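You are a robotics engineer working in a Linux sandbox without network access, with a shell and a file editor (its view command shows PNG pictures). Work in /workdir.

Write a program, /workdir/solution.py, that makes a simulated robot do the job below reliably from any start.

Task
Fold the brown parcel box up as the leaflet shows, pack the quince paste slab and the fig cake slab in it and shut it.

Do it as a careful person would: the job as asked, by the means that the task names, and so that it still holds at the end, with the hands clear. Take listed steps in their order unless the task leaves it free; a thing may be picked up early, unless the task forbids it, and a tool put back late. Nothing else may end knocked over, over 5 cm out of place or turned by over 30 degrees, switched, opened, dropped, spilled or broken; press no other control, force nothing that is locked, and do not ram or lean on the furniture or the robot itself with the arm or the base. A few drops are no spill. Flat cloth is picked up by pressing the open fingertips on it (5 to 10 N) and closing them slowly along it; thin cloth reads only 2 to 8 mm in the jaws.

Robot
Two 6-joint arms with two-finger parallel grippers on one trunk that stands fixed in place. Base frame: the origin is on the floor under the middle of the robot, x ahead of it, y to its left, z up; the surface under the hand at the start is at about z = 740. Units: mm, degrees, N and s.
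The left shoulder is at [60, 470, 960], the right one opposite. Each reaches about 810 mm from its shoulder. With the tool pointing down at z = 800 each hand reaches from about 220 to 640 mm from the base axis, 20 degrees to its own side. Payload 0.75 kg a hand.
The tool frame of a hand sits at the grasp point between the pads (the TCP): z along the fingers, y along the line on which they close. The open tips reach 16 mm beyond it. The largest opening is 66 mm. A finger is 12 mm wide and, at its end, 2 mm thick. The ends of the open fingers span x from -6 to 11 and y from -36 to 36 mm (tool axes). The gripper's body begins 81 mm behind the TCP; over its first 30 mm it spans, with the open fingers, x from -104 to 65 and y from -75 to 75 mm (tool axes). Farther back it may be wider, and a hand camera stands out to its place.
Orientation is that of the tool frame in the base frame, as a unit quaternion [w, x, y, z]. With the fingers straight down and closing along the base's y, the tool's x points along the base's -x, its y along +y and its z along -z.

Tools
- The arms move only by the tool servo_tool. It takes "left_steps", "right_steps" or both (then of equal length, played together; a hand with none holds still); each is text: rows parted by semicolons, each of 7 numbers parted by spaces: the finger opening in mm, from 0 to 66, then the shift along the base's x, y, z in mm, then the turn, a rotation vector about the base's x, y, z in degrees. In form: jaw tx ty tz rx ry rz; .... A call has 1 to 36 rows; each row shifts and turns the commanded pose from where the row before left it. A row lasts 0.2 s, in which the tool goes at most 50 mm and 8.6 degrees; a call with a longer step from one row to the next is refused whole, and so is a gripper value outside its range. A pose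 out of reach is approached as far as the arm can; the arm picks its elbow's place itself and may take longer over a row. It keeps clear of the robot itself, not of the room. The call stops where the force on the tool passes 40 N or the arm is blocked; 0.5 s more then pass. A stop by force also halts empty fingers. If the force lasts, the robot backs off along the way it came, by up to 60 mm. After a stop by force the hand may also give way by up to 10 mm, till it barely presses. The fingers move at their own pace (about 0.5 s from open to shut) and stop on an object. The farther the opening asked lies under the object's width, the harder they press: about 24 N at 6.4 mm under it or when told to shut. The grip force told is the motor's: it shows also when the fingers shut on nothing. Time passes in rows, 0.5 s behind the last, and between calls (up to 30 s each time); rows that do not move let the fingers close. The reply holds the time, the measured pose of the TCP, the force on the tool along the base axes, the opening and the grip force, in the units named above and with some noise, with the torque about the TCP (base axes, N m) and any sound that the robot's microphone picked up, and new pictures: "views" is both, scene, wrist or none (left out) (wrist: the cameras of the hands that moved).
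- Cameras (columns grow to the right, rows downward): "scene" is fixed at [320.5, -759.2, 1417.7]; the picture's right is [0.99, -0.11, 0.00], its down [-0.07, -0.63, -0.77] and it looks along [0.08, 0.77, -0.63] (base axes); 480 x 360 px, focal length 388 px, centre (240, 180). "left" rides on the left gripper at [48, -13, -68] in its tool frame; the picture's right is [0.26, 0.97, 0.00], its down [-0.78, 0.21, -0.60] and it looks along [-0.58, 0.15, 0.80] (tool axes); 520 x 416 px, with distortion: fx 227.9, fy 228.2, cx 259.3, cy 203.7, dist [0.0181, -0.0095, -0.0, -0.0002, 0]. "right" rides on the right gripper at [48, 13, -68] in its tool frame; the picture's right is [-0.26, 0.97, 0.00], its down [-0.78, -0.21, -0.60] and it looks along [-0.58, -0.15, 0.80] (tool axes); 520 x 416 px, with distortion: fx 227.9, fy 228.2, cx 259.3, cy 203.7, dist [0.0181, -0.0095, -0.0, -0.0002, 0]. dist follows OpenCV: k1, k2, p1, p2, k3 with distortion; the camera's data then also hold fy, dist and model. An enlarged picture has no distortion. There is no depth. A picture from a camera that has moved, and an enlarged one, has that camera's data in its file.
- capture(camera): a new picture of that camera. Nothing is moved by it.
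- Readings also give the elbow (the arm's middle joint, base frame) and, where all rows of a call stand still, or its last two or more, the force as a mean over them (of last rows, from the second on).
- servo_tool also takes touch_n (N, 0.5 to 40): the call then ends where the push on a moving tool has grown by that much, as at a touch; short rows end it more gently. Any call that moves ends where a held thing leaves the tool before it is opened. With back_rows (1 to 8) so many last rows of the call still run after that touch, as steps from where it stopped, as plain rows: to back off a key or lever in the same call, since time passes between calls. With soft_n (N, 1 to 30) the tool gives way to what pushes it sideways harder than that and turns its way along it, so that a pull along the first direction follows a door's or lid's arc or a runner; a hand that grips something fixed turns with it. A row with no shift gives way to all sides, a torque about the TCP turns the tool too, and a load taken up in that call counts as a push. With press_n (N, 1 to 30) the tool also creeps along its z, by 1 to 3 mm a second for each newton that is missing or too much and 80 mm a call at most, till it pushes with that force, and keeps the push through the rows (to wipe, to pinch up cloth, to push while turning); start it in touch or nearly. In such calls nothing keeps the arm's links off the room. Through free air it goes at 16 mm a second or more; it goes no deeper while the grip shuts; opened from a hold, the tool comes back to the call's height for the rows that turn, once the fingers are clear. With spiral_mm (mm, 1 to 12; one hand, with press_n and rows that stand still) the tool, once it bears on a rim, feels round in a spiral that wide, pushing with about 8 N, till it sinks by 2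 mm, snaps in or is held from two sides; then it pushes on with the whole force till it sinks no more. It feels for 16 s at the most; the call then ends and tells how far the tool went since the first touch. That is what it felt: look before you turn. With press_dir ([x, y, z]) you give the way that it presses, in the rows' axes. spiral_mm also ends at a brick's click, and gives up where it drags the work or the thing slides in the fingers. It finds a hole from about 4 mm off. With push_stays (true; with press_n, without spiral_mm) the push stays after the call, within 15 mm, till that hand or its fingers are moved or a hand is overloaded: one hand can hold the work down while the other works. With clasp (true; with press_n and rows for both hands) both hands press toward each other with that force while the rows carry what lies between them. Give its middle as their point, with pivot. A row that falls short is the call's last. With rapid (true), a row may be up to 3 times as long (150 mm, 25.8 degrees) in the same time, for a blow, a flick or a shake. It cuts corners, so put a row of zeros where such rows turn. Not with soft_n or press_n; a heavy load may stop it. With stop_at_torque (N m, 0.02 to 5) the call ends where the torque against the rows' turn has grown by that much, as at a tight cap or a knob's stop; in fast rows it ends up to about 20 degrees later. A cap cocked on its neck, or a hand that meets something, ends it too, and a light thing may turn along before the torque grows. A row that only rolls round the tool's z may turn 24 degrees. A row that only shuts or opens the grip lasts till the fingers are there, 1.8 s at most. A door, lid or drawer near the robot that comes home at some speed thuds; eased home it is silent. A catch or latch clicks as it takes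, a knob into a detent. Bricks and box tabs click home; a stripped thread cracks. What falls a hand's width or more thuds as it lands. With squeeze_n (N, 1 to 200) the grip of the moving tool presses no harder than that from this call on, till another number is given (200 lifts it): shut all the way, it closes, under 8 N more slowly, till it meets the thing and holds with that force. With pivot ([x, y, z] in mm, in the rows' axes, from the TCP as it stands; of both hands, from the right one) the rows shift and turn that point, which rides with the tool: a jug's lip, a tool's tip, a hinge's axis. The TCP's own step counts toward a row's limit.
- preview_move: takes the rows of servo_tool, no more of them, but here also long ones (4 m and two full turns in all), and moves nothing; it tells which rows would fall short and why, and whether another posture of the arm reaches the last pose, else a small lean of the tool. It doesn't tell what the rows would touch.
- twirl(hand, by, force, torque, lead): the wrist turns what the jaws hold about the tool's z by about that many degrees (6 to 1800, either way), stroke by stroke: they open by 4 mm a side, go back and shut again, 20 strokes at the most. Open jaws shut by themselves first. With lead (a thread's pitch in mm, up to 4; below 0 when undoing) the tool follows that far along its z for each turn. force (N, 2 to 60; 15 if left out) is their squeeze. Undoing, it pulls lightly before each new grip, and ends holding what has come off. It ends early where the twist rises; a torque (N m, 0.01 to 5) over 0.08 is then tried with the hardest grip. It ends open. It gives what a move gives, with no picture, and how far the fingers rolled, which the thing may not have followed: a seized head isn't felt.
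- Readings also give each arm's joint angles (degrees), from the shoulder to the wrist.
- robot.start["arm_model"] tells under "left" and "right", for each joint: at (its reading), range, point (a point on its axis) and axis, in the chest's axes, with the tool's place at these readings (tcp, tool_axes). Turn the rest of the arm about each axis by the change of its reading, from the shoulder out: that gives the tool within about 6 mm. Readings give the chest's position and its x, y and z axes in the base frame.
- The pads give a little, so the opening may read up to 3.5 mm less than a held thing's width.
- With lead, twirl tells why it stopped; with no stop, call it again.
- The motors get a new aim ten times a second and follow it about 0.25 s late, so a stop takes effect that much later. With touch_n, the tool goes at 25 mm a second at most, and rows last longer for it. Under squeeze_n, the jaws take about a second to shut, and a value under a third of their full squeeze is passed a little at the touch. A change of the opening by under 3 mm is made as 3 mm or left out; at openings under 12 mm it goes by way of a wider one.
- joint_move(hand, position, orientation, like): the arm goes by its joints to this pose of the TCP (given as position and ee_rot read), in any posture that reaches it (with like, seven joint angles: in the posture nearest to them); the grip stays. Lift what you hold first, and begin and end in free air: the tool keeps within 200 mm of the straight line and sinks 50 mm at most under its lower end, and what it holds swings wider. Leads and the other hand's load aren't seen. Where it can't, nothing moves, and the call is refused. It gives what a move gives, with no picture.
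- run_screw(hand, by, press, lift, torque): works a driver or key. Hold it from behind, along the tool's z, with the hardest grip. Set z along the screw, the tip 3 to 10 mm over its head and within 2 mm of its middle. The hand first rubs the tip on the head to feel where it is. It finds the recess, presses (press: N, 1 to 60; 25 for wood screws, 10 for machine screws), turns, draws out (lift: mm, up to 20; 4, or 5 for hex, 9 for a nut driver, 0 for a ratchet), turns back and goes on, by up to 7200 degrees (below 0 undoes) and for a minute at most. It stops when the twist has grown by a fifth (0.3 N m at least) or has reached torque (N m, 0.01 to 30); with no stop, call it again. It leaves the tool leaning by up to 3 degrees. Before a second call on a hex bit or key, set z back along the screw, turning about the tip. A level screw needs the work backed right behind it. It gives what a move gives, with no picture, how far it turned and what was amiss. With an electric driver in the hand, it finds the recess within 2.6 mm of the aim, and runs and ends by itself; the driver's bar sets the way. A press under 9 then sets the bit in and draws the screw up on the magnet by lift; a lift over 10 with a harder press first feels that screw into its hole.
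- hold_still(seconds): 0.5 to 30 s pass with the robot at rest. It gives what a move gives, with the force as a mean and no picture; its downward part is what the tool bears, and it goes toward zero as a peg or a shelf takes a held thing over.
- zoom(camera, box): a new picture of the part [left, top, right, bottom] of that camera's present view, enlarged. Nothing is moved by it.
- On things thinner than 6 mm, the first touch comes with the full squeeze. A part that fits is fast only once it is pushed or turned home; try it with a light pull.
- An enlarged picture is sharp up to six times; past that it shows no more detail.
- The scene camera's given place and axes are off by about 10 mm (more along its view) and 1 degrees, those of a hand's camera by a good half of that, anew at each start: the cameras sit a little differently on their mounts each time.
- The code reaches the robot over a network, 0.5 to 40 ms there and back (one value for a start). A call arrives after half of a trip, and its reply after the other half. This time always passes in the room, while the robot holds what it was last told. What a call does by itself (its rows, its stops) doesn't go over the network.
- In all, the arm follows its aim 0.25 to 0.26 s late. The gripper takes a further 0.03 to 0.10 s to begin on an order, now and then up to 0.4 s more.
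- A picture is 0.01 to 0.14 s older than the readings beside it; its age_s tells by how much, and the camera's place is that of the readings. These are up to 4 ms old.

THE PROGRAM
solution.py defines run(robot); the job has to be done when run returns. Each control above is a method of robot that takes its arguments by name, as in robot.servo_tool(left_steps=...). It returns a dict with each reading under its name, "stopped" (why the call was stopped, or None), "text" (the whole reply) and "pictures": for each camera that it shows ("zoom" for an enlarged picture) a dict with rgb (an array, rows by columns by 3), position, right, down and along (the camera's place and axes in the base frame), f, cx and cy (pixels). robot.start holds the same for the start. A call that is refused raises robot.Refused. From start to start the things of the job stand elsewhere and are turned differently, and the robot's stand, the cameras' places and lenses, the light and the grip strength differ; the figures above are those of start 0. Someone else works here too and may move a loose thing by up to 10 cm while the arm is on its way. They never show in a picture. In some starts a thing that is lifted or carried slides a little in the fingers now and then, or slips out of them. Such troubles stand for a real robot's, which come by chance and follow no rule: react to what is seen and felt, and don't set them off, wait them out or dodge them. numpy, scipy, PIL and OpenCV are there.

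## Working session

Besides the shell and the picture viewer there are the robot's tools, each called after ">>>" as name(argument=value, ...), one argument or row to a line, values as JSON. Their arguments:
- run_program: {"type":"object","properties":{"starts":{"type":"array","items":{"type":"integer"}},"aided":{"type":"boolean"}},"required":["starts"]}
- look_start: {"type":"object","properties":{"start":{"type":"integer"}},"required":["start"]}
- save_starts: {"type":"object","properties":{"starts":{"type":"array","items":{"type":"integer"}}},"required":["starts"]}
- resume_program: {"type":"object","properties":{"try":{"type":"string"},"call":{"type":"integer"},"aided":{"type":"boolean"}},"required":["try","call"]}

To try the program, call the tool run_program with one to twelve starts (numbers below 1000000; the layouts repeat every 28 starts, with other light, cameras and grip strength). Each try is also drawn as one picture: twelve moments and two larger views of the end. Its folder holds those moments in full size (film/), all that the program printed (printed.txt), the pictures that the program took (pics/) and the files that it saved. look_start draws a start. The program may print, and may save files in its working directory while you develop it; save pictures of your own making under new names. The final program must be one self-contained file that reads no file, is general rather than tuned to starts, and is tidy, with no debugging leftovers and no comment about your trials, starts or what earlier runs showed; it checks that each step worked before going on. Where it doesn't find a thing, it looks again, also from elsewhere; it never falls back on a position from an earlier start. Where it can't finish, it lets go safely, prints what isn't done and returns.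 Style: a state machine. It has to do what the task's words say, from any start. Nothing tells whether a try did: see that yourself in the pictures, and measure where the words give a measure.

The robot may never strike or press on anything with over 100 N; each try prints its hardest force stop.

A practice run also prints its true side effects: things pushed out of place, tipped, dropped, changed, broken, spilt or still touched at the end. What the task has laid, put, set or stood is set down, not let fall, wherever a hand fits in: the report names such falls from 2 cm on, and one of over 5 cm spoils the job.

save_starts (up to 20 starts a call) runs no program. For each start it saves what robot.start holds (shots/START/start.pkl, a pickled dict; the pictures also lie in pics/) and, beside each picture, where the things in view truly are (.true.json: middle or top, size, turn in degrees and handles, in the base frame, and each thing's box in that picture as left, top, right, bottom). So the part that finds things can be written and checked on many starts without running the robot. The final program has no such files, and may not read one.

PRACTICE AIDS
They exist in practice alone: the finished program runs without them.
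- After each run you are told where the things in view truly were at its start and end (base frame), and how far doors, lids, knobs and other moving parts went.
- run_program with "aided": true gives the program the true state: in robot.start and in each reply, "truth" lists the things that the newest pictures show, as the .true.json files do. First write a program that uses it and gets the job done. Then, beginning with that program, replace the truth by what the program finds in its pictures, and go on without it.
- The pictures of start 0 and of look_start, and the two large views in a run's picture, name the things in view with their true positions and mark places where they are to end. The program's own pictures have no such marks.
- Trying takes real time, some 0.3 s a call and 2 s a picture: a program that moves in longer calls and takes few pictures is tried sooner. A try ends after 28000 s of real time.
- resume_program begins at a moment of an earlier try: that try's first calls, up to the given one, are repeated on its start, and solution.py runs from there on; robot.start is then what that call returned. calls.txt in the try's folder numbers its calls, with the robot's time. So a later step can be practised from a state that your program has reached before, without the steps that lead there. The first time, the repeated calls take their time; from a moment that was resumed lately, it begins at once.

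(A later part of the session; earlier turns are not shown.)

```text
truly, parts that move: brown parcel box right inner wall turns from 90 (shut) to 0 (open) degrees: 0 at the start, -0.1 to 111.7 on the way, 95.3 at the end; brown parcel box right wall top turns from 90 (shut) to 0 (open) degrees: 0 at the start, -0.2 to 98.9 on the way, 84 at the end; brown parcel box right outer wall turns from 90 (shut) to 0 (open) degrees: -0 at the start, -2.5 to 90.4 on the way, 89.6 at the end; brown parcel box right back ear turns from 90 (shut) to 0 (open) degrees: 0 at the start, 0 to 172 on the way, 89.5 at the end; brown parcel box right lid wing turns from 90 (shut) to 0 (open) degrees: 0 at the start, -0.9 to 172 on the way, 90.9 at the end; brown parcel box back wall turns from 90 (shut) to 0 (open) degrees: -0 at the start, -0 to 92.4 on the way, 91.1 at the end; brown parcel box left outer wall turns from 90 (shut) to 0 (open) degrees: -0 at the start, -0 to 90.4 on the way, 89.6 at the end; brown parcel box left wall top turns from 90 (shut) to 0 (open) degrees: 0 at the start, 0 to 98.2 on the way, 93.5 at the end
The box is folded, packed and shut.

start 29: the program ran to its end; ended at 712 s after 409 calls; force stops 2, the hardest at 43 N; side effects: none; picture: runs/105_start29/film.png
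truly, at the start (base frame, mm): brown parcel box middle [334.0, -54.0, 741.0], turned -87.0 degrees; quince paste slab middle [351.0, 340.0, 750.0], turned 29.0 degrees; brown parcel box inside top [338.0, -53.0, 743.0], turned -87.0 degrees; fig cake slab middle [490.0, -339.0, 750.0], turned -94.0 degrees; brown parcel box right outer wall middle [341.0, -185.0, 741.0], turned to -0.0 degrees (shut 90.0, open 0.0); brown parcel box right wall top middle [343.0, -220.0, 741.0], turned to 0.0 degrees (shut 90.0, open 0.0); brown parcel box right back ear middle [428.0, -169.0, 741.0], turned to 0.0 degrees (shut 90.0, open 0.0); brown parcel box right inner wall middle [345.0, -256.0, 741.0], turned to 0.0 degrees (shut 90.0, open 0.0); brown parcel box right front ear middle [253.0, -178.0, 741.0], turned to -0.0 degrees (shut 90.0, open 0.0); brown parcel box back wall middle [423.0, -49.0, 741.0], turned to -0.0 degrees (shut 90.0, open 0.0); brown parcel box right lid wing middle [516.0, -155.0, 741.0], turned to 0.0 degrees (shut 90.0, open 0.0); brown parcel box left inner wall middle [323.0, 148.0, 741.0], turned to 0.0 degrees (shut 90.0, open 0.0); brown parcel box left wall top middle [325.0, 113.0, 741.0], turned to 0.0 degrees (shut 90.0, open 0.0); brown parcel box left outer wall middle [327.0, 77.0, 741.0], turned to -0.0 degrees (shut 90.0, open 0.0); brown parcel box front wall middle [245.0, -58.0, 741.0], turned to 0.0 degrees (shut 90.0, open 0.0); brown parcel box left back ear middle [415.0, 71.0, 741.0], turned to 0.0 degrees (shut 90.0, open 0.0)
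truly, at the end (base frame, mm): brown parcel box middle [347.0, -124.0, 741.0], turned -86.0 degrees; quince paste slab middle [348.0, -91.0, 753.0], turned 5.0 degrees; fig cake slab middle [347.0, -162.0, 753.0], turned 2.0 degrees; brown parcel box left wall top middle [340.0, -29.0, 806.0], turned to 93.9 degrees (shut 90.0, open 0.0); brown parcel box right wall top middle [354.0, -219.0, 806.0], turned to 91.6 degrees (shut 90.0, open 0.0); brown parcel box right lid wing middle [353.0, -211.0, 790.0], turned to 90.5 degrees (shut 90.0, open 0.0); brown parcel box left lid wing middle [341.0, -42.0, 791.0], turned to 100.5 degrees (shut 90.0, open 0.0); brown parcel box left outer wall middle [340.0, -26.0, 774.0], turned to 89.6 degrees (shut 90.0, open 0.0); brown parcel box right front ear middle [323.0, -222.0, 773.0], turned to 89.5 degrees (shut 90.0, open 0.0); brown parcel box right outer wall middle [355.0, -223.0, 774.0], turned to 89.6 degrees (shut 90.0, open 0.0); brown parcel box left inner wall middle [341.0, -33.0, 774.0], turned to 85.5 degrees (shut 90.0, open 0.0); brown parcel box lid middle [351.0, -124.0, 814.0], turned to 82.9 degrees (shut 90.0, open 0.0); brown parcel box tuck flap middle [295.0, -128.0, 793.0], turned to 95.2 degrees (shut 90.0, open 0.0); brown parcel box front wall middle [291.0, -129.0, 774.0], turned to 89.3 degrees (shut 90.0, open 0.0); brown parcel box back wall middle [404.0, -120.0, 774.0], turned to 89.0 degrees (shut 90.0, open 0.0); leaflet middle [751.0, -6.0, 873.0], turned -94.0 degrees
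truly, parts that move: brown parcel box right outer wall turns from 90 (shut) to 0 (open) degrees: -0 at the start, -4.3 to 90.4 on the way, 89.6 at the end; brown parcel box right wall top turns from 90 (shut) to 0 (open) degrees: 0 at the start, -0.7 to 98.8 on the way, 91.6 at the end; brown parcel box right back ear turns from 90 (shut) to 0 (open) degrees: 0 at the start, 0 to 172 on the way, 89.5 at the end; brown parcel box right inner wall turns from 90 (shut) to 0 (open) degrees: 0 at the start, -0.2 to 109.7 on the way, 87.8 at the end; brown parcel box right front ear turns from 90 (shut) to 0 (open) degrees: -0 at the start, -18.9 to 172 on the way, 89.5 at the end; brown parcel box back wall turns from 90 (shut) to 0 (open) degrees: -0 at the start, -0 to 92.4 on the way, 89 at the end; brown parcel box right lid wing turns from 90 (shut) to 0 (open) degrees: 0 at the start, -0.4 to 172 on the way, 90.5 at the end; brown parcel box left inner wall turns from 90 (shut) to 0 (open) degrees: 0 at the start, -0.1 to 110.8 on the way, 85.5 at the end
standing back: stopped in row 1 (right hand): the force on the tool passed its limit at 41 N (the readings are from after the stop); the commanded pose is now the measured one
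lid shut: stopped in row 18 (right hand): the force on the tool passed its limit at 43 N (the readings are from after the stop); the commanded pose is now the measured one
DEV STOP lid shut

start 30: the program ran to its end; ended at 668 s after 384 calls; force stops 0; side effects: none; picture: runs/105_start30/film.png
truly, at the start (base frame, mm): brown parcel box middle [335.0, 85.0, 741.0], turned -80.0 degrees; quince paste slab middle [418.0, 397.0, 750.0], turned -151.0 degrees; brown parcel box inside top [339.0, 85.0, 743.0], turned -80.0 degrees; fig cake slab middle [507.0, -219.0, 750.0], turned -39.0 degrees; brown parcel box right wall top middle [363.0, -80.0, 741.0], turned to 0.0 degrees (shut 90.0, open 0.0); brown parcel box right inner wall middle [369.0, -114.0, 741.0], turned to 0.0 degrees (shut 90.0, open 0.0); brown parcel box right outer wall middle [357.0, -44.0, 741.0], turned to -0.0 degrees (shut 90.0, open 0.0); brown parcel box right front ear middle [269.0, -48.0, 741.0], turned to -0.0 degrees (shut 90.0, open 0.0); brown parcel box left back ear middle [401.0, 218.0, 741.0], turned to 0.0 degrees (shut 90.0, open 0.0); brown parcel box right back ear middle [442.0, -19.0, 741.0], turned to 0.0 degrees (shut 90.0, open 0.0); brown parcel box left inner wall middle [300.0, 284.0, 741.0], turned to 0.0 degrees (shut 90.0, open 0.0); brown parcel box left wall top middle [306.0, 249.0, 741.0], turned to 0.0 degrees (shut 90.0, open 0.0); brown parcel box left outer wall middle [312.0, 214.0, 741.0], turned to -0.0 degrees (shut 90.0, open 0.0); brown parcel box left lid wing middle [490.0, 224.0, 741.0], turned to 0.0 degrees (shut 90.0, open 0.0); brown parcel box front wall middle [247.0, 70.0, 741.0], turned to 0.0 degrees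 (shut 90.0, open 0.0); brown parcel box left front ear middle [228.0, 188.0, 741.0], turned to -0.0 degrees (shut 90.0, open 0.0)
truly, at the end (base frame, mm): brown parcel box left wall top middle [342.0, -24.0, 806.0], turned to 93.6 degrees (shut 90.0, open 0.0); brown parcel box right wall top middle [345.0, -214.0, 807.0], turned to 83.6 degrees (shut 90.0, open 0.0); brown parcel box left outer wall middle [342.0, -21.0, 774.0], turned to 89.6 degrees (shut 90.0, open 0.0); brown parcel box right outer wall middle [345.0, -218.0, 774.0], turned to 89.6 degrees (shut 90.0, open 0.0); brown parcel box left lid wing middle [344.0, -36.0, 780.0], turned to 99.0 degrees (shut 90.0, open 0.0); brown parcel box left inner wall middle [342.0, -28.0, 774.0], turned to 85.7 degrees (shut 90.0, open 0.0); brown parcel box right lid wing middle [346.0, -204.0, 780.0], turned to 95.6 degrees (shut 90.0, open 0.0); brown parcel box right inner wall middle [345.0, -211.0, 775.0], turned to 95.7 degrees (shut 90.0, open 0.0); brown parcel box lid middle [344.0, -119.0, 804.0], turned to 91.2 degrees (shut 90.0, open 0.0); brown parcel box front wall middle [287.0, -120.0, 774.0], turned to 89.2 degrees (shut 90.0, open 0.0); brown parcel box tuck flap middle [290.0, -120.0, 773.0], turned to 88.4 degrees (shut 90.0, open 0.0); brown parcel box back wall middle [400.0, -118.0, 774.0], turned to 91.2 degrees (shut 90.0, open 0.0)
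truly, parts that move: brown parcel box right wall top turns from 90 (shut) to 0 (open) degrees: 0 at the start, -0.4 to 98.7 on the way, 83.6 at the end; brown parcel box right inner wall turns from 90 (shut) to 0 (open) degrees: 0 at the start, -0.1 to 109 on the way, 95.7 at the end; brown parcel box right outer wall turns from 90 (shut) to 0 (open) degrees: -0 at the start, -3.2 to 90.4 on the way, 89.6 at the end; brown parcel box right front ear turns from 90 (shut) to 0 (open) degrees: -0 at the start, -21.2 to 172 on the way, 89.5 at the end; brown parcel box left back ear turns from 90 (shut) to 0 (open) degrees: 0 at the start, 0 to 172 on the way, 89.5 at the end; brown parcel box right back ear turns from 90 (shut) to 0 (open) degrees: 0 at the start, 0 to 172 on the way, 89.5 at the end; brown parcel box left inner wall turns from 90 (shut) to 0 (open) degrees: 0 at the start, 0 to 109.6 on the way, 85.7 at the end; brown parcel box left wall top turns from 90 (shut) to 0 (open) degrees: 0 at the start, 0 to 98 on the way, 93.6 at the end
The box is folded, packed and shut.

start 31: the program ran to its end; ended at 706 s after 400 calls; force stops 0; side effects: none; picture: runs/105_start31/film.png
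truly, at the start (base frame, mm): brown parcel box middle [338.0, -7.0, 741.0], turned -56.0 degrees; quince paste slab middle [312.0, 343.0, 750.0], turned 80.0 degrees; brown parcel box inside top [342.0, -5.0, 743.0], turned -56.0 degrees; fig cake slab middle [529.0, -359.0, 750.0], turned -68.0 degrees; brown parcel box left back ear middle [345.0, 141.0, 741.0], turned to 0.0 degrees (shut 90.0, open 0.0); brown parcel box left wall top middle [246.0, 132.0, 741.0], turned to 0.0 degrees (shut 90.0, open 0.0); brown parcel box left outer wall middle [266.0, 102.0, 741.0], turned to -0.0 degrees (shut 90.0, open 0.0); brown parcel box left inner wall middle [227.0, 161.0, 741.0], turned to 0.0 degrees (shut 90.0, open 0.0); brown parcel box left lid wing middle [424.0, 183.0, 741.0], turned to 0.0 degrees (shut 90.0, open 0.0); brown parcel box right front ear middle [331.0, -155.0, 741.0], turned to -0.0 degrees (shut 90.0, open 0.0); brown parcel box back wall middle [413.0, 42.0, 741.0], turned to -0.0 degrees (shut 90.0, open 0.0); brown parcel box right outer wall middle [411.0, -116.0, 741.0], turned to -0.0 degrees (shut 90.0, open 0.0); brown parcel box front wall middle [264.0, -56.0, 741.0], turned to 0.0 degrees (shut 90.0, open 0.0); brown parcel box left front ear middle [199.0, 45.0, 741.0], turned to -0.0 degrees (shut 90.0, open 0.0); brown parcel box right wall top middle [430.0, -146.0, 741.0], turned to 0.0 degrees (shut 90.0, open 0.0); brown parcel box lid middle [485.0, 90.0, 741.0], turned to -0.0 degrees (shut 90.0, open 0.0)
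truly, at the end (base frame, mm): brown parcel box right wall top middle [338.0, -223.0, 807.0], turned to 89.4 degrees (shut 90.0, open 0.0); brown parcel box left wall top middle [332.0, -33.0, 806.0], turned to 93.8 degrees (shut 90.0, open 0.0); brown parcel box right outer wall middle [338.0, -227.0, 774.0], turned to 89.6 degrees (shut 90.0, open 0.0); brown parcel box right lid wing middle [339.0, -213.0, 780.0], turned to 94.1 degrees (shut 90.0, open 0.0); brown parcel box right inner wall middle [338.0, -219.0, 775.0], turned to 89.9 degrees (shut 90.0, open 0.0); brown parcel box left outer wall middle [332.0, -30.0, 774.0], turned to 89.6 degrees (shut 90.0, open 0.0); brown parcel box left inner wall middle [333.0, -37.0, 774.0], turned to 85.5 degrees (shut 90.0, open 0.0); brown parcel box left lid wing middle [334.0, -45.0, 780.0], turned to 99.2 degrees (shut 90.0, open 0.0); brown parcel box lid middle [336.0, -128.0, 804.0], turned to 91.5 degrees (shut 90.0, open 0.0); brown parcel box front wall middle [278.0, -130.0, 774.0], turned to 89.4 degrees (shut 90.0, open 0.0); brown parcel box tuck flap middle [281.0, -130.0, 773.0], turned to 88.1 degrees (shut 90.0, open 0.0); brown parcel box back wall middle [391.0, -126.0, 774.0], turned to 90.9 degrees (shut 90.0, open 0.0)
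truly, parts that move: brown parcel box left back ear turns from 90 (shut) to 0 (open) degrees: 0 at the start, 0 to 172 on the way, 89.5 at the end; brown parcel box left wall top turns from 90 (shut) to 0 (open) degrees: 0 at the start, 0 to 98.4 on the way, 93.8 at the end; brown parcel box left outer wall turns from 90 (shut) to 0 (open) degrees: -0 at the start, -0 to 90.4 on the way, 89.6 at the end; brown parcel box left inner wall turns from 90 (shut) to 0 (open) degrees: 0 at the start, 0 to 106 on the way, 85.5 at the end; brown parcel box left lid wing turns from 90 (shut) to 0 (open) degrees: 0 at the start, -0.8 to 172 on the way, 99.2 at the end; brown parcel box right front ear turns from 90 (shut) to 0 (open) degrees: -0 at the start, -19.3 to 172 on the way, 89.5 at the end; brown parcel box back wall turns from 90 (shut) to 0 (open) degrees: -0 at the start, -0 to 92.4 on the way, 90.9 at the end; brown parcel box right outer wall turns from 90 (shut) to 0 (open) degrees: -0 at the start, -2.2 to 90.4 on the way, 89.6 at the end
The box is folded, packed and shut.

start 32: the program ran to its end; ended at 671 s after 382 calls; force stops 0; side effects: none; picture: runs/105_start32/film.png
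truly, at the start (base frame, mm): brown parcel box middle [288.0, 38.0, 741.0], turned -74.0 degrees; quince paste slab middle [460.0, 358.0, 750.0], turned -72.0 degrees; brown parcel box inside top [292.0, 39.0, 743.0], turned -74.0 degrees; fig cake slab middle [436.0, -198.0, 750.0], turned -145.0 degrees; brown parcel box left lid wing middle [429.0, 193.0, 741.0], turned to 0.0 degrees (shut 90.0, open 0.0); brown parcel box left back ear middle [341.0, 177.0, 741.0], turned to 0.0 degrees (shut 90.0, open 0.0); brown parcel box left inner wall middle [234.0, 233.0, 741.0], turned to 0.0 degrees (shut 90.0, open 0.0); brown parcel box left wall top middle [244.0, 199.0, 741.0], turned to 0.0 degrees (shut 90.0, open 0.0); brown parcel box left outer wall middle [253.0, 164.0, 741.0], turned to -0.0 degrees (shut 90.0, open 0.0); brown parcel box right outer wall middle [323.0, -88.0, 741.0], turned to -0.0 degrees (shut 90.0, open 0.0); brown parcel box right front ear middle [236.0, -101.0, 741.0], turned to -0.0 degrees (shut 90.0, open 0.0); brown parcel box right wall top middle [333.0, -123.0, 741.0], turned to 0.0 degrees (shut 90.0, open 0.0); brown parcel box lid middle [458.0, 86.0, 741.0], turned to -0.0 degrees (shut 90.0, open 0.0); brown parcel box right inner wall middle [343.0, -156.0, 741.0], turned to 0.0 degrees (shut 90.0, open 0.0); brown parcel box back wall middle [374.0, 62.0, 741.0], turned to -0.0 degrees (shut 90.0, open 0.0); brown parcel box front wall middle [203.0, 15.0, 741.0], turned to 0.0 degrees (shut 90.0, open 0.0)
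truly, at the end (base frame, mm): brown parcel box right wall top middle [347.0, -211.0, 807.0], turned to 83.8 degrees (shut 90.0, open 0.0); brown parcel box left wall top middle [343.0, -21.0, 806.0], turned to 93.9 degrees (shut 90.0, open 0.0); brown parcel box right outer wall middle [347.0, -215.0, 774.0], turned to 89.6 degrees (shut 90.0, open 0.0); brown parcel box right lid wing middle [348.0, -201.0, 780.0], turned to 94.5 degrees (shut 90.0, open 0.0); brown parcel box right inner wall middle [347.0, -207.0, 775.0], turned to 95.5 degrees (shut 90.0, open 0.0); brown parcel box left outer wall middle [343.0, -18.0, 774.0], turned to 89.6 degrees (shut 90.0, open 0.0); brown parcel box left inner wall middle [343.0, -25.0, 774.0], turned to 85.5 degrees (shut 90.0, open 0.0); brown parcel box left lid wing middle [344.0, -33.0, 780.0], turned to 99.0 degrees (shut 90.0, open 0.0); brown parcel box lid middle [345.0, -116.0, 804.0], turned to 91.5 degrees (shut 90.0, open 0.0); brown parcel box front wall middle [288.0, -117.0, 774.0], turned to 89.4 degrees (shut 90.0, open 0.0); brown parcel box tuck flap middle [291.0, -117.0, 773.0], turned to 88.1 degrees (shut 90.0, open 0.0); brown parcel box back wall middle [401.0, -115.0, 774.0], turned to 90.9 degrees (shut 90.0, open 0.0); leaflet middle [729.0, 57.0, 873.0], turned -100.0 degrees
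truly, parts that move: brown parcel box left lid wing turns from 90 (shut) to 0 (open) degrees: 0 at the start, -0.2 to 172 on the way, 99 at the end; brown parcel box left back ear turns from 90 (shut) to 0 (open) degrees: 0 at the start, 0 to 172 on the way, 89.5 at the end; brown parcel box left inner wall turns from 90 (shut) to 0 (open) degrees: 0 at the start, -0.1 to 110.8 on the way, 85.5 at the end; brown parcel box left wall top turns from 90 (shut) to 0 (open) degrees: 0 at the start, 0 to 98.1 on the way, 93.9 at the end; brown parcel box left outer wall turns from 90 (shut) to 0 (open) degrees: -0 at the start, -0 to 90.4 on the way, 89.6 at the end; brown parcel box right outer wall turns from 90 (shut) to 0 (open) degrees: -0 at the start, -3.7 to 90.4 on the way, 89.6 at the end; brown parcel box right front ear turns from 90 (shut) to 0 (open) degrees: -0 at the start, -20.5 to 172 on the way, 89.5 at the end; brown parcel box right wall top turns from 90 (shut) to 0 (open) degrees: 0 at the start, -0.5 to 98.4 on the way, 83.8 at the end
The box is folded, packed and shut.

start 33: the program ran to its end; ended at 669 s after 386 calls; force stops 0; side effects: none; picture: runs/105_start33/film.png
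truly, at the start (base frame, mm): brown parcel box middle [361.0, -56.0, 741.0], turned -80.0 degrees; quince paste slab middle [363.0, 244.0, 750.0], turned 140.0 degrees; brown parcel box inside top [365.0, -56.0, 743.0], turned -80.0 degrees; fig cake slab middle [427.0, -387.0, 750.0], turned 132.0 degrees; brown parcel box left back ear middle [428.0, 76.0, 741.0], turned to 0.0 degrees (shut 90.0, open 0.0); brown parcel box left inner wall middle [328.0, 143.0, 741.0], turned to 0.0 degrees (shut 90.0, open 0.0); brown parcel box left wall top middle [334.0, 108.0, 741.0], turned to 0.0 degrees (shut 90.0, open 0.0); brown parcel box left outer wall middle [340.0, 73.0, 741.0], turned to -0.0 degrees (shut 90.0, open 0.0); brown parcel box left lid wing middle [517.0, 82.0, 741.0], turned to 0.0 degrees (shut 90.0, open 0.0); brown parcel box left front ear middle [255.0, 47.0, 741.0], turned to -0.0 degrees (shut 90.0, open 0.0); brown parcel box back wall middle [449.0, -42.0, 741.0], turned to -0.0 degrees (shut 90.0, open 0.0); brown parcel box right inner wall middle [395.0, -256.0, 741.0], turned to 0.0 degrees (shut 90.0, open 0.0); brown parcel box right wall top middle [389.0, -221.0, 741.0], turned to 0.0 degrees (shut 90.0, open 0.0); brown parcel box lid middle [535.0, -27.0, 741.0], turned to -0.0 degrees (shut 90.0, open 0.0); brown parcel box right outer wall middle [383.0, -186.0, 741.0], turned to -0.0 degrees (shut 90.0, open 0.0); brown parcel box right front ear middle [295.0, -189.0, 741.0], turned to -0.0 degrees (shut 90.0, open 0.0)
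truly, at the end (base frame, mm): brown parcel box left wall top middle [345.0, -20.0, 806.0], turned to 94.0 degrees (shut 90.0, open 0.0); brown parcel box right wall top middle [348.0, -211.0, 807.0], turned to 85.4 degrees (shut 90.0, open 0.0); brown parcel box left outer wall middle [345.0, -17.0, 774.0], turned to 89.6 degrees (shut 90.0, open 0.0); brown parcel box right outer wall middle [348.0, -214.0, 774.0], turned to 89.6 degrees (shut 90.0, open 0.0); brown parcel box left lid wing middle [346.0, -32.0, 780.0], turned to 98.2 degrees (shut 90.0, open 0.0); brown parcel box left inner wall middle [345.0, -24.0, 774.0], turned to 85.4 degrees (shut 90.0, open 0.0); brown parcel box right lid wing middle [349.0, -202.0, 780.0], turned to 91.8 degrees (shut 90.0, open 0.0); brown parcel box right inner wall middle [348.0, -207.0, 775.0], turned to 93.9 degrees (shut 90.0, open 0.0); brown parcel box lid middle [347.0, -116.0, 804.0], turned to 91.2 degrees (shut 90.0, open 0.0); brown parcel box front wall middle [289.0, -117.0, 774.0], turned to 89.2 degrees (shut 90.0, open 0.0); brown parcel box tuck flap middle [292.0, -116.0, 773.0], turned to 88.4 degrees (shut 90.0, open 0.0); brown parcel box back wall middle [402.0, -115.0, 774.0], turned to 91.2 degrees (shut 90.0, open 0.0)
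truly, parts that move: brown parcel box left back ear turns from 90 (shut) to 0 (open) degrees: 0 at the start, 0 to 172 on the way, 89.5 at the end; brown parcel box left inner wall turns from 90 (shut) to 0 (open) degrees: 0 at the start, 0 to 107.2 on the way, 85.4 at the end; brown parcel box left wall top turns from 90 (shut) to 0 (open) degrees: 0 at the start, 0 to 99 on the way, 94 at the end; brown parcel box left outer wall turns from 90 (shut) to 0 (open) degrees: -0 at the start, -0 to 90.4 on the way, 89.6 at the end; brown parcel box left lid wing turns from 90 (shut) to 0 (open) degrees: 0 at the start, -0.5 to 172 on the way, 98.2 at the end; brown parcel box left front ear turns from 90 (shut) to 0 (open) degrees: -0 at the start, -20.8 to 172 on the way, 89.5 at the end; brown parcel box back wall turns from 90 (shut) to 0 (open) degrees: -0 at the start, -0 to 92.4 on the way, 91.2 at the end; brown parcel box right inner wall turns from 90 (shut) to 0 (open) degrees: 0 at the start, 0 to 109.4 on the way, 93.9 at the end
The box is folded, packed and shut.

start 34: the program ran to its end; ended at 699 s after 399 calls; force stops 0; side effects: none; picture: runs/105_start34/film.png
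truly, at the start (base frame, mm): brown parcel box middle [361.0, 84.0, 741.0], turned -63.0 degrees; quince paste slab middle [330.0, 416.0, 750.0], turned 62.0 degrees; brown parcel box inside top [365.0, 86.0, 743.0], turned -63.0 degrees; fig cake slab middle [541.0, -249.0, 750.0], turned -46.0 degrees; brown parcel box right front ear middle [338.0, -62.0, 741.0], turned to -0.0 degrees (shut 90.0, open 0.0); brown parcel box right wall top middle [437.0, -64.0, 741.0], turned to 0.0 degrees (shut 90.0, open 0.0); brown parcel box right outer wall middle [421.0, -32.0, 741.0], turned to -0.0 degrees (shut 90.0, open 0.0); brown parcel box right inner wall middle [453.0, -96.0, 741.0], turned to 0.0 degrees (shut 90.0, open 0.0); brown parcel box front wall middle [282.0, 44.0, 741.0], turned to 0.0 degrees (shut 90.0, open 0.0); brown parcel box right back ear middle [494.0, 17.0, 741.0], turned to 0.0 degrees (shut 90.0, open 0.0); brown parcel box left back ear middle [385.0, 231.0, 741.0], turned to 0.0 degrees (shut 90.0, open 0.0); brown parcel box left outer wall middle [301.0, 201.0, 741.0], turned to -0.0 degrees (shut 90.0, open 0.0); brown parcel box left wall top middle [285.0, 233.0, 741.0], turned to 0.0 degrees (shut 90.0, open 0.0); brown parcel box left inner wall middle [269.0, 264.0, 741.0], turned to 0.0 degrees (shut 90.0, open 0.0); brown parcel box back wall middle [440.0, 125.0, 741.0], turned to -0.0 degrees (shut 90.0, open 0.0); brown parcel box left lid wing middle [468.0, 264.0, 741.0], turned to 0.0 degrees (shut 90.0, open 0.0)
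truly, at the end (base frame, mm): brown parcel box right wall top middle [348.0, -213.0, 807.0], turned to 87.7 degrees (shut 90.0, open 0.0); brown parcel box left wall top middle [345.0, -22.0, 806.0], turned to 93.7 degrees (shut 90.0, open 0.0); brown parcel box right outer wall middle [348.0, -216.0, 774.0], turned to 89.6 degrees (shut 90.0, open 0.0); brown parcel box right lid wing middle [349.0, -203.0, 780.0], turned to 93.5 degrees (shut 90.0, open 0.0); brown parcel box right inner wall middle [348.0, -209.0, 775.0], turned to 91.6 degrees (shut 90.0, open 0.0); brown parcel box left outer wall middle [344.0, -19.0, 774.0], turned to 89.6 degrees (shut 90.0, open 0.0); brown parcel box left inner wall middle [345.0, -26.0, 774.0], turned to 85.7 degrees (shut 90.0, open 0.0); brown parcel box left lid wing middle [346.0, -34.0, 780.0], turned to 98.7 degrees (shut 90.0, open 0.0); brown parcel box lid middle [347.0, -118.0, 804.0], turned to 91.3 degrees (shut 90.0, open 0.0); brown parcel box front wall middle [290.0, -119.0, 774.0], turned to 89.3 degrees (shut 90.0, open 0.0); brown parcel box tuck flap middle [293.0, -119.0, 773.0], turned to 88.3 degrees (shut 90.0, open 0.0); brown parcel box back wall middle [402.0, -116.0, 774.0], turned to 91.1 degrees (shut 90.0, open 0.0)
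truly, parts that move: brown parcel box right front ear turns from 90 (shut) to 0 (open) degrees: -0 at the start, -20.7 to 172 on the way, 89.5 at the end; brown parcel box right wall top turns from 90 (shut) to 0 (open) degrees: 0 at the start, -0.1 to 98.7 on the way, 87.7 at the end; brown parcel box right outer wall turns from 90 (shut) to 0 (open) degrees: -0 at the start, -2.3 to 90.4 on the way, 89.6 at the end; brown parcel box right inner wall turns from 90 (shut) to 0 (open) degrees: 0 at the start, 0 to 109.1 on the way, 91.6 at the end; brown parcel box front wall turns from 90 (shut) to 0 (open) degrees: 0 at the start, 0 to 145 on the way, 89.3 at the end; brown parcel box right back ear turns from 90 (shut) to 0 (open) degrees: 0 at the start, 0 to 172 on the way, 89.5 at the end; brown parcel box left back ear turns from 90 (shut) to 0 (open) degrees: 0 at the start, 0 to 172 on the way, 89.5 at the end; brown parcel box left outer wall turns from 90 (shut) to 0 (open) degrees: -0 at the start, -0 to 90.4 on the way, 89.6 at the end
The box is folded, packed and shut.

start 35: the program ran to its end; ended at 674 s after 380 calls; force stops 0; side effects: none; picture: runs/105_start35/film.png
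truly, at the start (base frame, mm): brown parcel box middle [337.0, -35.0, 741.0], turned -89.0 degrees; quince paste slab middle [382.0, 311.0, 750.0], turned 140.0 degrees; brown parcel box inside top [341.0, -35.0, 743.0], turned -89.0 degrees; fig cake slab middle [461.0, -475.0, 750.0], turned -164.0 degrees; brown parcel box left outer wall middle [335.0, 96.0, 741.0], turned to -0.0 degrees (shut 90.0, open 0.0); brown parcel box left wall top middle [335.0, 132.0, 741.0], turned to 0.0 degrees (shut 90.0, open 0.0); brown parcel box left back ear middle [423.0, 86.0, 741.0], turned to 0.0 degrees (shut 90.0, open 0.0); brown parcel box left front ear middle [248.0, 84.0, 741.0], turned to -0.0 degrees (shut 90.0, open 0.0); brown parcel box left inner wall middle [334.0, 167.0, 741.0], turned to 0.0 degrees (shut 90.0, open 0.0); brown parcel box right wall top middle [339.0, -202.0, 741.0], turned to 0.0 degrees (shut 90.0, open 0.0); brown parcel box right inner wall middle [340.0, -237.0, 741.0], turned to 0.0 degrees (shut 90.0, open 0.0); brown parcel box right outer wall middle [339.0, -166.0, 741.0], turned to -0.0 degrees (shut 90.0, open 0.0); brown parcel box right back ear middle [426.0, -154.0, 741.0], turned to 0.0 degrees (shut 90.0, open 0.0); brown parcel box back wall middle [426.0, -34.0, 741.0], turned to -0.0 degrees (shut 90.0, open 0.0); brown parcel box front wall middle [248.0, -36.0, 741.0], turned to 0.0 degrees (shut 90.0, open 0.0); brown parcel box left lid wing middle [512.0, 79.0, 741.0], turned to 0.0 degrees (shut 90.0, open 0.0)
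truly, at the end (base frame, mm): brown parcel box right wall top middle [341.0, -209.0, 807.0], turned to 84.4 degrees (shut 90.0, open 0.0); brown parcel box left wall top middle [337.0, -18.0, 806.0], turned to 94.1 degrees (shut 90.0, open 0.0); brown parcel box right outer wall middle [341.0, -212.0, 774.0], turned to 89.6 degrees (shut 90.0, open 0.0); brown parcel box left outer wall middle [337.0, -15.0, 774.0], turned to 89.6 degrees (shut 90.0, open 0.0); brown parcel box right lid wing middle [342.0, -200.0, 780.0], turned to 92.4 degrees (shut 90.0, open 0.0); brown parcel box right inner wall middle [341.0, -205.0, 775.0], turned to 95.0 degrees (shut 90.0, open 0.0); brown parcel box left lid wing middle [338.0, -30.0, 780.0], turned to 98.1 degrees (shut 90.0, open 0.0); brown parcel box left inner wall middle [337.0, -22.0, 774.0], turned to 85.3 degrees (shut 90.0, open 0.0); brown parcel box lid middle [339.0, -114.0, 804.0], turned to 91.2 degrees (shut 90.0, open 0.0); brown parcel box front wall middle [282.0, -115.0, 774.0], turned to 89.2 degrees (shut 90.0, open 0.0); brown parcel box tuck flap middle [285.0, -115.0, 773.0], turned to 88.4 degrees (shut 90.0, open 0.0); brown parcel box back wall middle [395.0, -112.0, 774.0], turned to 91.2 degrees (shut 90.0, open 0.0)
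truly, parts that move: brown parcel box left outer wall turns from 90 (shut) to 0 (open) degrees: -0 at the start, -0 to 90.4 on the way, 89.6 at the end; brown parcel box left wall top turns from 90 (shut) to 0 (open) degrees: 0 at the start, 0 to 98.3 on the way, 94.1 at the end; brown parcel box left back ear turns from 90 (shut) to 0 (open) degrees: 0 at the start, 0 to 172 on the way, 89.5 at the end; brown parcel box left front ear turns from 90 (shut) to 0 (open) degrees: -0 at the start, -20 to 172 on the way, 89.5 at the end; brown parcel box left inner wall turns from 90 (shut) to 0 (open) degrees: 0 at the start, 0 to 106.9 on the way, 85.3 at the end; brown parcel box right wall top turns from 90 (shut) to 0 (open) degrees: 0 at the start, -0.8 to 98.6 on the way, 84.4 at the end; brown parcel box right inner wall turns from 90 (shut) to 0 (open) degrees: 0 at the start, -0.3 to 111.6 on the way, 95 at the end; brown parcel box right outer wall turns from 90 (shut) to 0 (open) degrees: -0 at the start, -4.7 to 90.4 on the way, 89.6 at the end
The box is folded, packed and shut.

start 37: the program ran to its end; ended at 688 s after 399 calls; force stops 0; side effects: none; picture: runs/105_start37/film.png
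truly, at the start (base frame, mm): brown parcel box middle [317.0, -82.0, 741.0], turned -59.0 degrees; brown parcel box inside top [321.0, -80.0, 743.0], turned -59.0 degrees; fig cake slab middle [474.0, -324.0, 750.0], turned 59.0 degrees; brown parcel box right inner wall middle [422.0, -255.0, 741.0], turned to 0.0 degrees (shut 90.0, open 0.0); brown parcel box left back ear middle [330.0, 66.0, 741.0], turned to 0.0 degrees (shut 90.0, open 0.0); brown parcel box right wall top middle [404.0, -225.0, 741.0], turned to 0.0 degrees (shut 90.0, open 0.0); brown parcel box right outer wall middle [385.0, -194.0, 741.0], turned to -0.0 degrees (shut 90.0, open 0.0); brown parcel box right front ear middle [304.0, -230.0, 741.0], turned to -0.0 degrees (shut 90.0, open 0.0); brown parcel box left lid wing middle [411.0, 104.0, 741.0], turned to 0.0 degrees (shut 90.0, open 0.0); brown parcel box left outer wall middle [250.0, 30.0, 741.0], turned to -0.0 degrees (shut 90.0, open 0.0); brown parcel box left wall top middle [231.0, 61.0, 741.0], turned to 0.0 degrees (shut 90.0, open 0.0); brown parcel box back wall middle [394.0, -36.0, 741.0], turned to -0.0 degrees (shut 90.0, open 0.0); brown parcel box left inner wall middle [213.0, 91.0, 741.0], turned to 0.0 degrees (shut 90.0, open 0.0); brown parcel box lid middle [468.0, 9.0, 741.0], turned to -0.0 degrees (shut 90.0, open 0.0); brown parcel box right back ear middle [454.0, -139.0, 741.0], turned to 0.0 degrees (shut 90.0, open 0.0); brown parcel box left front ear middle [180.0, -24.0, 741.0], turned to -0.0 degrees (shut 90.0, open 0.0)
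truly, at the end (base frame, mm): brown parcel box right wall top middle [348.0, -222.0, 807.0], turned to 83.7 degrees (shut 90.0, open 0.0); brown parcel box left wall top middle [331.0, -32.0, 806.0], turned to 93.3 degrees (shut 90.0, open 0.0); brown parcel box left outer wall middle [331.0, -29.0, 774.0], turned to 89.6 degrees (shut 90.0, open 0.0); brown parcel box right outer wall middle [348.0, -225.0, 774.0], turned to 89.6 degrees (shut 90.0, open 0.0); brown parcel box right lid wing middle [348.0, -213.0, 780.0], turned to 90.3 degrees (shut 90.0, open 0.0); brown parcel box right inner wall middle [347.0, -218.0, 775.0], turned to 95.6 degrees (shut 90.0, open 0.0); brown parcel box left inner wall middle [332.0, -36.0, 774.0], turned to 86.1 degrees (shut 90.0, open 0.0); brown parcel box left lid wing middle [334.0, -44.0, 780.0], turned to 98.9 degrees (shut 90.0, open 0.0); brown parcel box lid middle [340.0, -127.0, 804.0], turned to 91.5 degrees (shut 90.0, open 0.0); brown parcel box front wall middle [283.0, -132.0, 774.0], turned to 89.3 degrees (shut 90.0, open 0.0); brown parcel box tuck flap middle [286.0, -131.0, 773.0], turned to 88.1 degrees (shut 90.0, open 0.0); brown parcel box back wall middle [395.0, -122.0, 774.0], turned to 90.9 degrees (shut 90.0, open 0.0); leaflet middle [728.0, -27.0, 873.0], turned -81.0 degrees
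truly, parts that move: brown parcel box right inner wall turns from 90 (shut) to 0 (open) degrees: 0 at the start, 0 to 106.7 on the way, 95.6 at the end; brown parcel box left back ear turns from 90 (shut) to 0 (open) degrees: 0 at the start, 0 to 172 on the way, 89.5 at the end; brown parcel box right wall top turns from 90 (shut) to 0 (open) degrees: 0 at the start, -0.4 to 94.8 on the way, 83.7 at the end; brown parcel box right outer wall turns from 90 (shut) to 0 (open) degrees: -0 at the start, -3.4 to 90.4 on the way, 89.6 at the end; brown parcel box right front ear turns from 90 (shut) to 0 (open) degrees: -0 at the start, -20.7 to 172 on the way, 89.5 at the end; brown parcel box left lid wing turns from 90 (shut) to 0 (open) degrees: 0 at the start, 0 to 172 on the way, 98.9 at the end; brown parcel box left outer wall turns from 90 (shut) to 0 (open) degrees: -0 at the start, -0 to 90.4 on the way, 89.6 at the end; brown parcel box left wall top turns from 90 (shut) to 0 (open) degrees: 0 at the start, 0 to 98.3 on the way, 93.3 at the end
fig cake slab out of the way: the fig cake slab is not in the fingers
The box is folded, packed and shut.

start 38: the program ran to its end; ended at 673 s after 391 calls; force stops 0; side effects: none; picture: runs/105_start38/film.png
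truly, at the start (base frame, mm): brown parcel box middle [305.0, -57.0, 741.0], turned -114.0 degrees; quince paste slab middle [380.0, 377.0, 750.0], turned -146.0 degrees; brown parcel box inside top [309.0, -59.0, 743.0], turned -114.0 degrees; fig cake slab middle [490.0, -332.0, 750.0], turned -150.0 degrees; brown parcel box left wall top middle [373.0, 95.0, 741.0], turned to 0.0 degrees (shut 90.0, open 0.0); brown parcel box left outer wall middle [358.0, 63.0, 741.0], turned to -0.0 degrees (shut 90.0, open 0.0); brown parcel box left inner wall middle [387.0, 128.0, 741.0], turned to 0.0 degrees (shut 90.0, open 0.0); brown parcel box left front ear middle [273.0, 88.0, 741.0], turned to -0.0 degrees (shut 90.0, open 0.0); brown parcel box left back ear middle [434.0, 17.0, 741.0], turned to 0.0 degrees (shut 90.0, open 0.0); brown parcel box front wall middle [224.0, -22.0, 741.0], turned to 0.0 degrees (shut 90.0, open 0.0); brown parcel box back wall middle [387.0, -93.0, 741.0], turned to -0.0 degrees (shut 90.0, open 0.0); brown parcel box left lid wing middle [512.0, -27.0, 741.0], turned to 0.0 degrees (shut 90.0, open 0.0); brown parcel box right outer wall middle [252.0, -177.0, 741.0], turned to -0.0 degrees (shut 90.0, open 0.0); brown parcel box right front ear middle [177.0, -132.0, 741.0], turned to -0.0 degrees (shut 90.0, open 0.0); brown parcel box right wall top middle [238.0, -210.0, 741.0], turned to 0.0 degrees (shut 90.0, open 0.0); brown parcel box right back ear middle [337.0, -202.0, 741.0], turned to 0.0 degrees (shut 90.0, open 0.0)
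truly, at the end (base frame, mm): brown parcel box left wall top middle [344.0, -22.0, 806.0], turned to 94.6 degrees (shut 90.0, open 0.0); brown parcel box right wall top middle [344.0, -212.0, 807.0], turned to 81.4 degrees (shut 90.0, open 0.0); brown parcel box left outer wall middle [344.0, -19.0, 774.0], turned to 89.6 degrees (shut 90.0, open 0.0); brown parcel box left lid wing middle [345.0, -34.0, 780.0], turned to 98.6 degrees (shut 90.0, open 0.0); brown parcel box left inner wall middle [344.0, -26.0, 774.0], turned to 84.8 degrees (shut 90.0, open 0.0); brown parcel box right outer wall middle [344.0, -216.0, 774.0], turned to 89.6 degrees (shut 90.0, open 0.0); brown parcel box right lid wing middle [345.0, -203.0, 780.0], turned to 92.4 degrees (shut 90.0, open 0.0); brown parcel box right inner wall middle [344.0, -209.0, 776.0], turned to 97.9 degrees (shut 90.0, open 0.0); brown parcel box lid middle [344.0, -117.0, 804.0], turned to 91.2 degrees (shut 90.0, open 0.0); brown parcel box front wall middle [287.0, -117.0, 774.0], turned to 89.2 degrees (shut 90.0, open 0.0); brown parcel box tuck flap middle [290.0, -117.0, 773.0], turned to 88.4 degrees (shut 90.0, open 0.0); brown parcel box back wall middle [400.0, -117.0, 774.0], turned to 91.2 degrees (shut 90.0, open 0.0); leaflet middle [733.0, 49.0, 873.0], turned -70.0 degrees
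truly, parts that move: brown parcel box left wall top turns from 90 (shut) to 0 (open) degrees: 0 at the start, 0 to 98.5 on the way, 94.6 at the end; brown parcel box left outer wall turns from 90 (shut) to 0 (open) degrees: -0 at the start, -0 to 90.4 on the way, 89.6 at the end; brown parcel box left inner wall turns from 90 (shut) to 0 (open) degrees: 0 at the start, -0.1 to 110.1 on the way, 84.8 at the end; brown parcel box left front ear turns from 90 (shut) to 0 (open) degrees: -0 at the start, -21.1 to 172 on the way, 89.5 at the end; brown parcel box left back ear turns from 90 (shut) to 0 (open) degrees: 0 at the start, 0 to 172 on the way, 89.5 at the end; brown parcel box front wall turns from 90 (shut) to 0 (open) degrees: 0 at the start, 0 to 145.3 on the way, 89.2 at the end; brown parcel box back wall turns from 90 (shut) to 0 (open) degrees: -0 at the start, -0 to 92.4 on the way, 91.2 at the end; brown parcel box left lid wing turns from 90 (shut) to 0 (open) degrees: 0 at the start, -0.6 to 172 on the way, 98.6 at the end
fig cake slab out of the way: the fig cake slab is not where it was
The box is folded, packed and shut.
```

```bash
cd /workdir; python3 tools/summ.py 105 | sed -e 's/, approached as far as the arm can=row[ 0-9]*//g'
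```

```text
20: bf fcso lbei:90/90 rbei:90/89 bwc:26/26 bwc:40/39 fwc fwu:73/74 fei:92/92 lsl:10 rsl:6 qpsp fcsp wi:92/92 fb:61/63 ls:87/91
26: bf fcso lbei:91/90 rbei:91/90 bwc:26/26 bwc:38/38 fwc fwu:75/75 fei:91/92 lsl:6 rsl:6 qpsp fcsp wi:92/94 fb:61/59 ls:88/91
28: bf qpso fcso lbei:80/91 rbei:91/90 bwc:26/26 bwc:39/39 fwc fwu:75/75 fei:92/92 lsl:6 rsl:10 qpsp fcsp wi:91/91 fb:61/48 ls
29: bf qpso fcso lbei:90/90 rbei:91/89 bwc:26/27 bwc:39/39 fwc fwu:73/73 fei:92/92 lsl:6 rsl:6 qpsp fcsp wi:91/90 fb:62/47 ls <#380 stopped in row 1 (right hand): the force on the tool passed its limit > ls <#394 stopped in row 18 (right hand): the force on the tool passed its limit> ls:83/82 ls
30: bf fcso lbei:76/92 rbei:92/90 bwc:26/26 bwc:39/39 fwc fwu:73/73 fei:92/92 lsl:6 rsl:6 qpsp fcsp wi:92/95 fb:62/60 ls
31: bf qpso fcso lbei:91/90 rbei:90/90 bwc:27/27 bwc:40/39 fwc fwu:73/73 fei:92/90 lsl:6 rsl:6 qpsp fcsp wi:92/94 fb:62/60 ls:85/91
32: bf fcso lbei:90/90 rbei:90/90 bwc:27/26 bwc:38/38 fwc fwu:72/73 fei:92/93 lsl:6 rsl:6 qpsp fcsp wi:92/94 fb:61/59 ls:88/91
33: bf qpso lbei:91/90 rbei:90/89 bwc:27/26 bwc:39/39 fwc fwu:73/73 fei:91/92 lsl:6 rsl:6 qpsp fcsp wi:92/92 fb:62/48 ls
34: bf qpso fcso lbei:90/90 rbei:85/91 bwc:27/26 bwc:40/39 fwc fwu:73/73 fei:92/91 lsl:6 rsl:6 qpsp fcsp wi:92/93 fb:61/60 ls:85/91
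35: bf qpso lbei:91/90 rbei:91/90 bwc:26/26 bwc:39/39 fwc fwu:73/73 fei:92/92 lsl:6 rsl:10 qpsp fcsp wi:91/92 fb:57/48 ls
37: bf qpso fcso <#33 the fig cake slab is not in the fingers> lbei:91/90 rbei:90/90 bwc:26/26 bwc:39/39 fwc fwu:73/73 fei:92/91 lsl:6 rsl:6 qpsp fcsp wi:91/90 fb:62/47 ls:87/91
38: bf fcso <#16 the fig cake slab is not where it was> fcso lbei:91/90 rbei:93/90 bwc:27/26 bwc:39/38 fwc fwu:73/73 fei:91/92 lsl:6 rsl:6 qpsp fcsp wi:92/92 fb:61/58 ls
```

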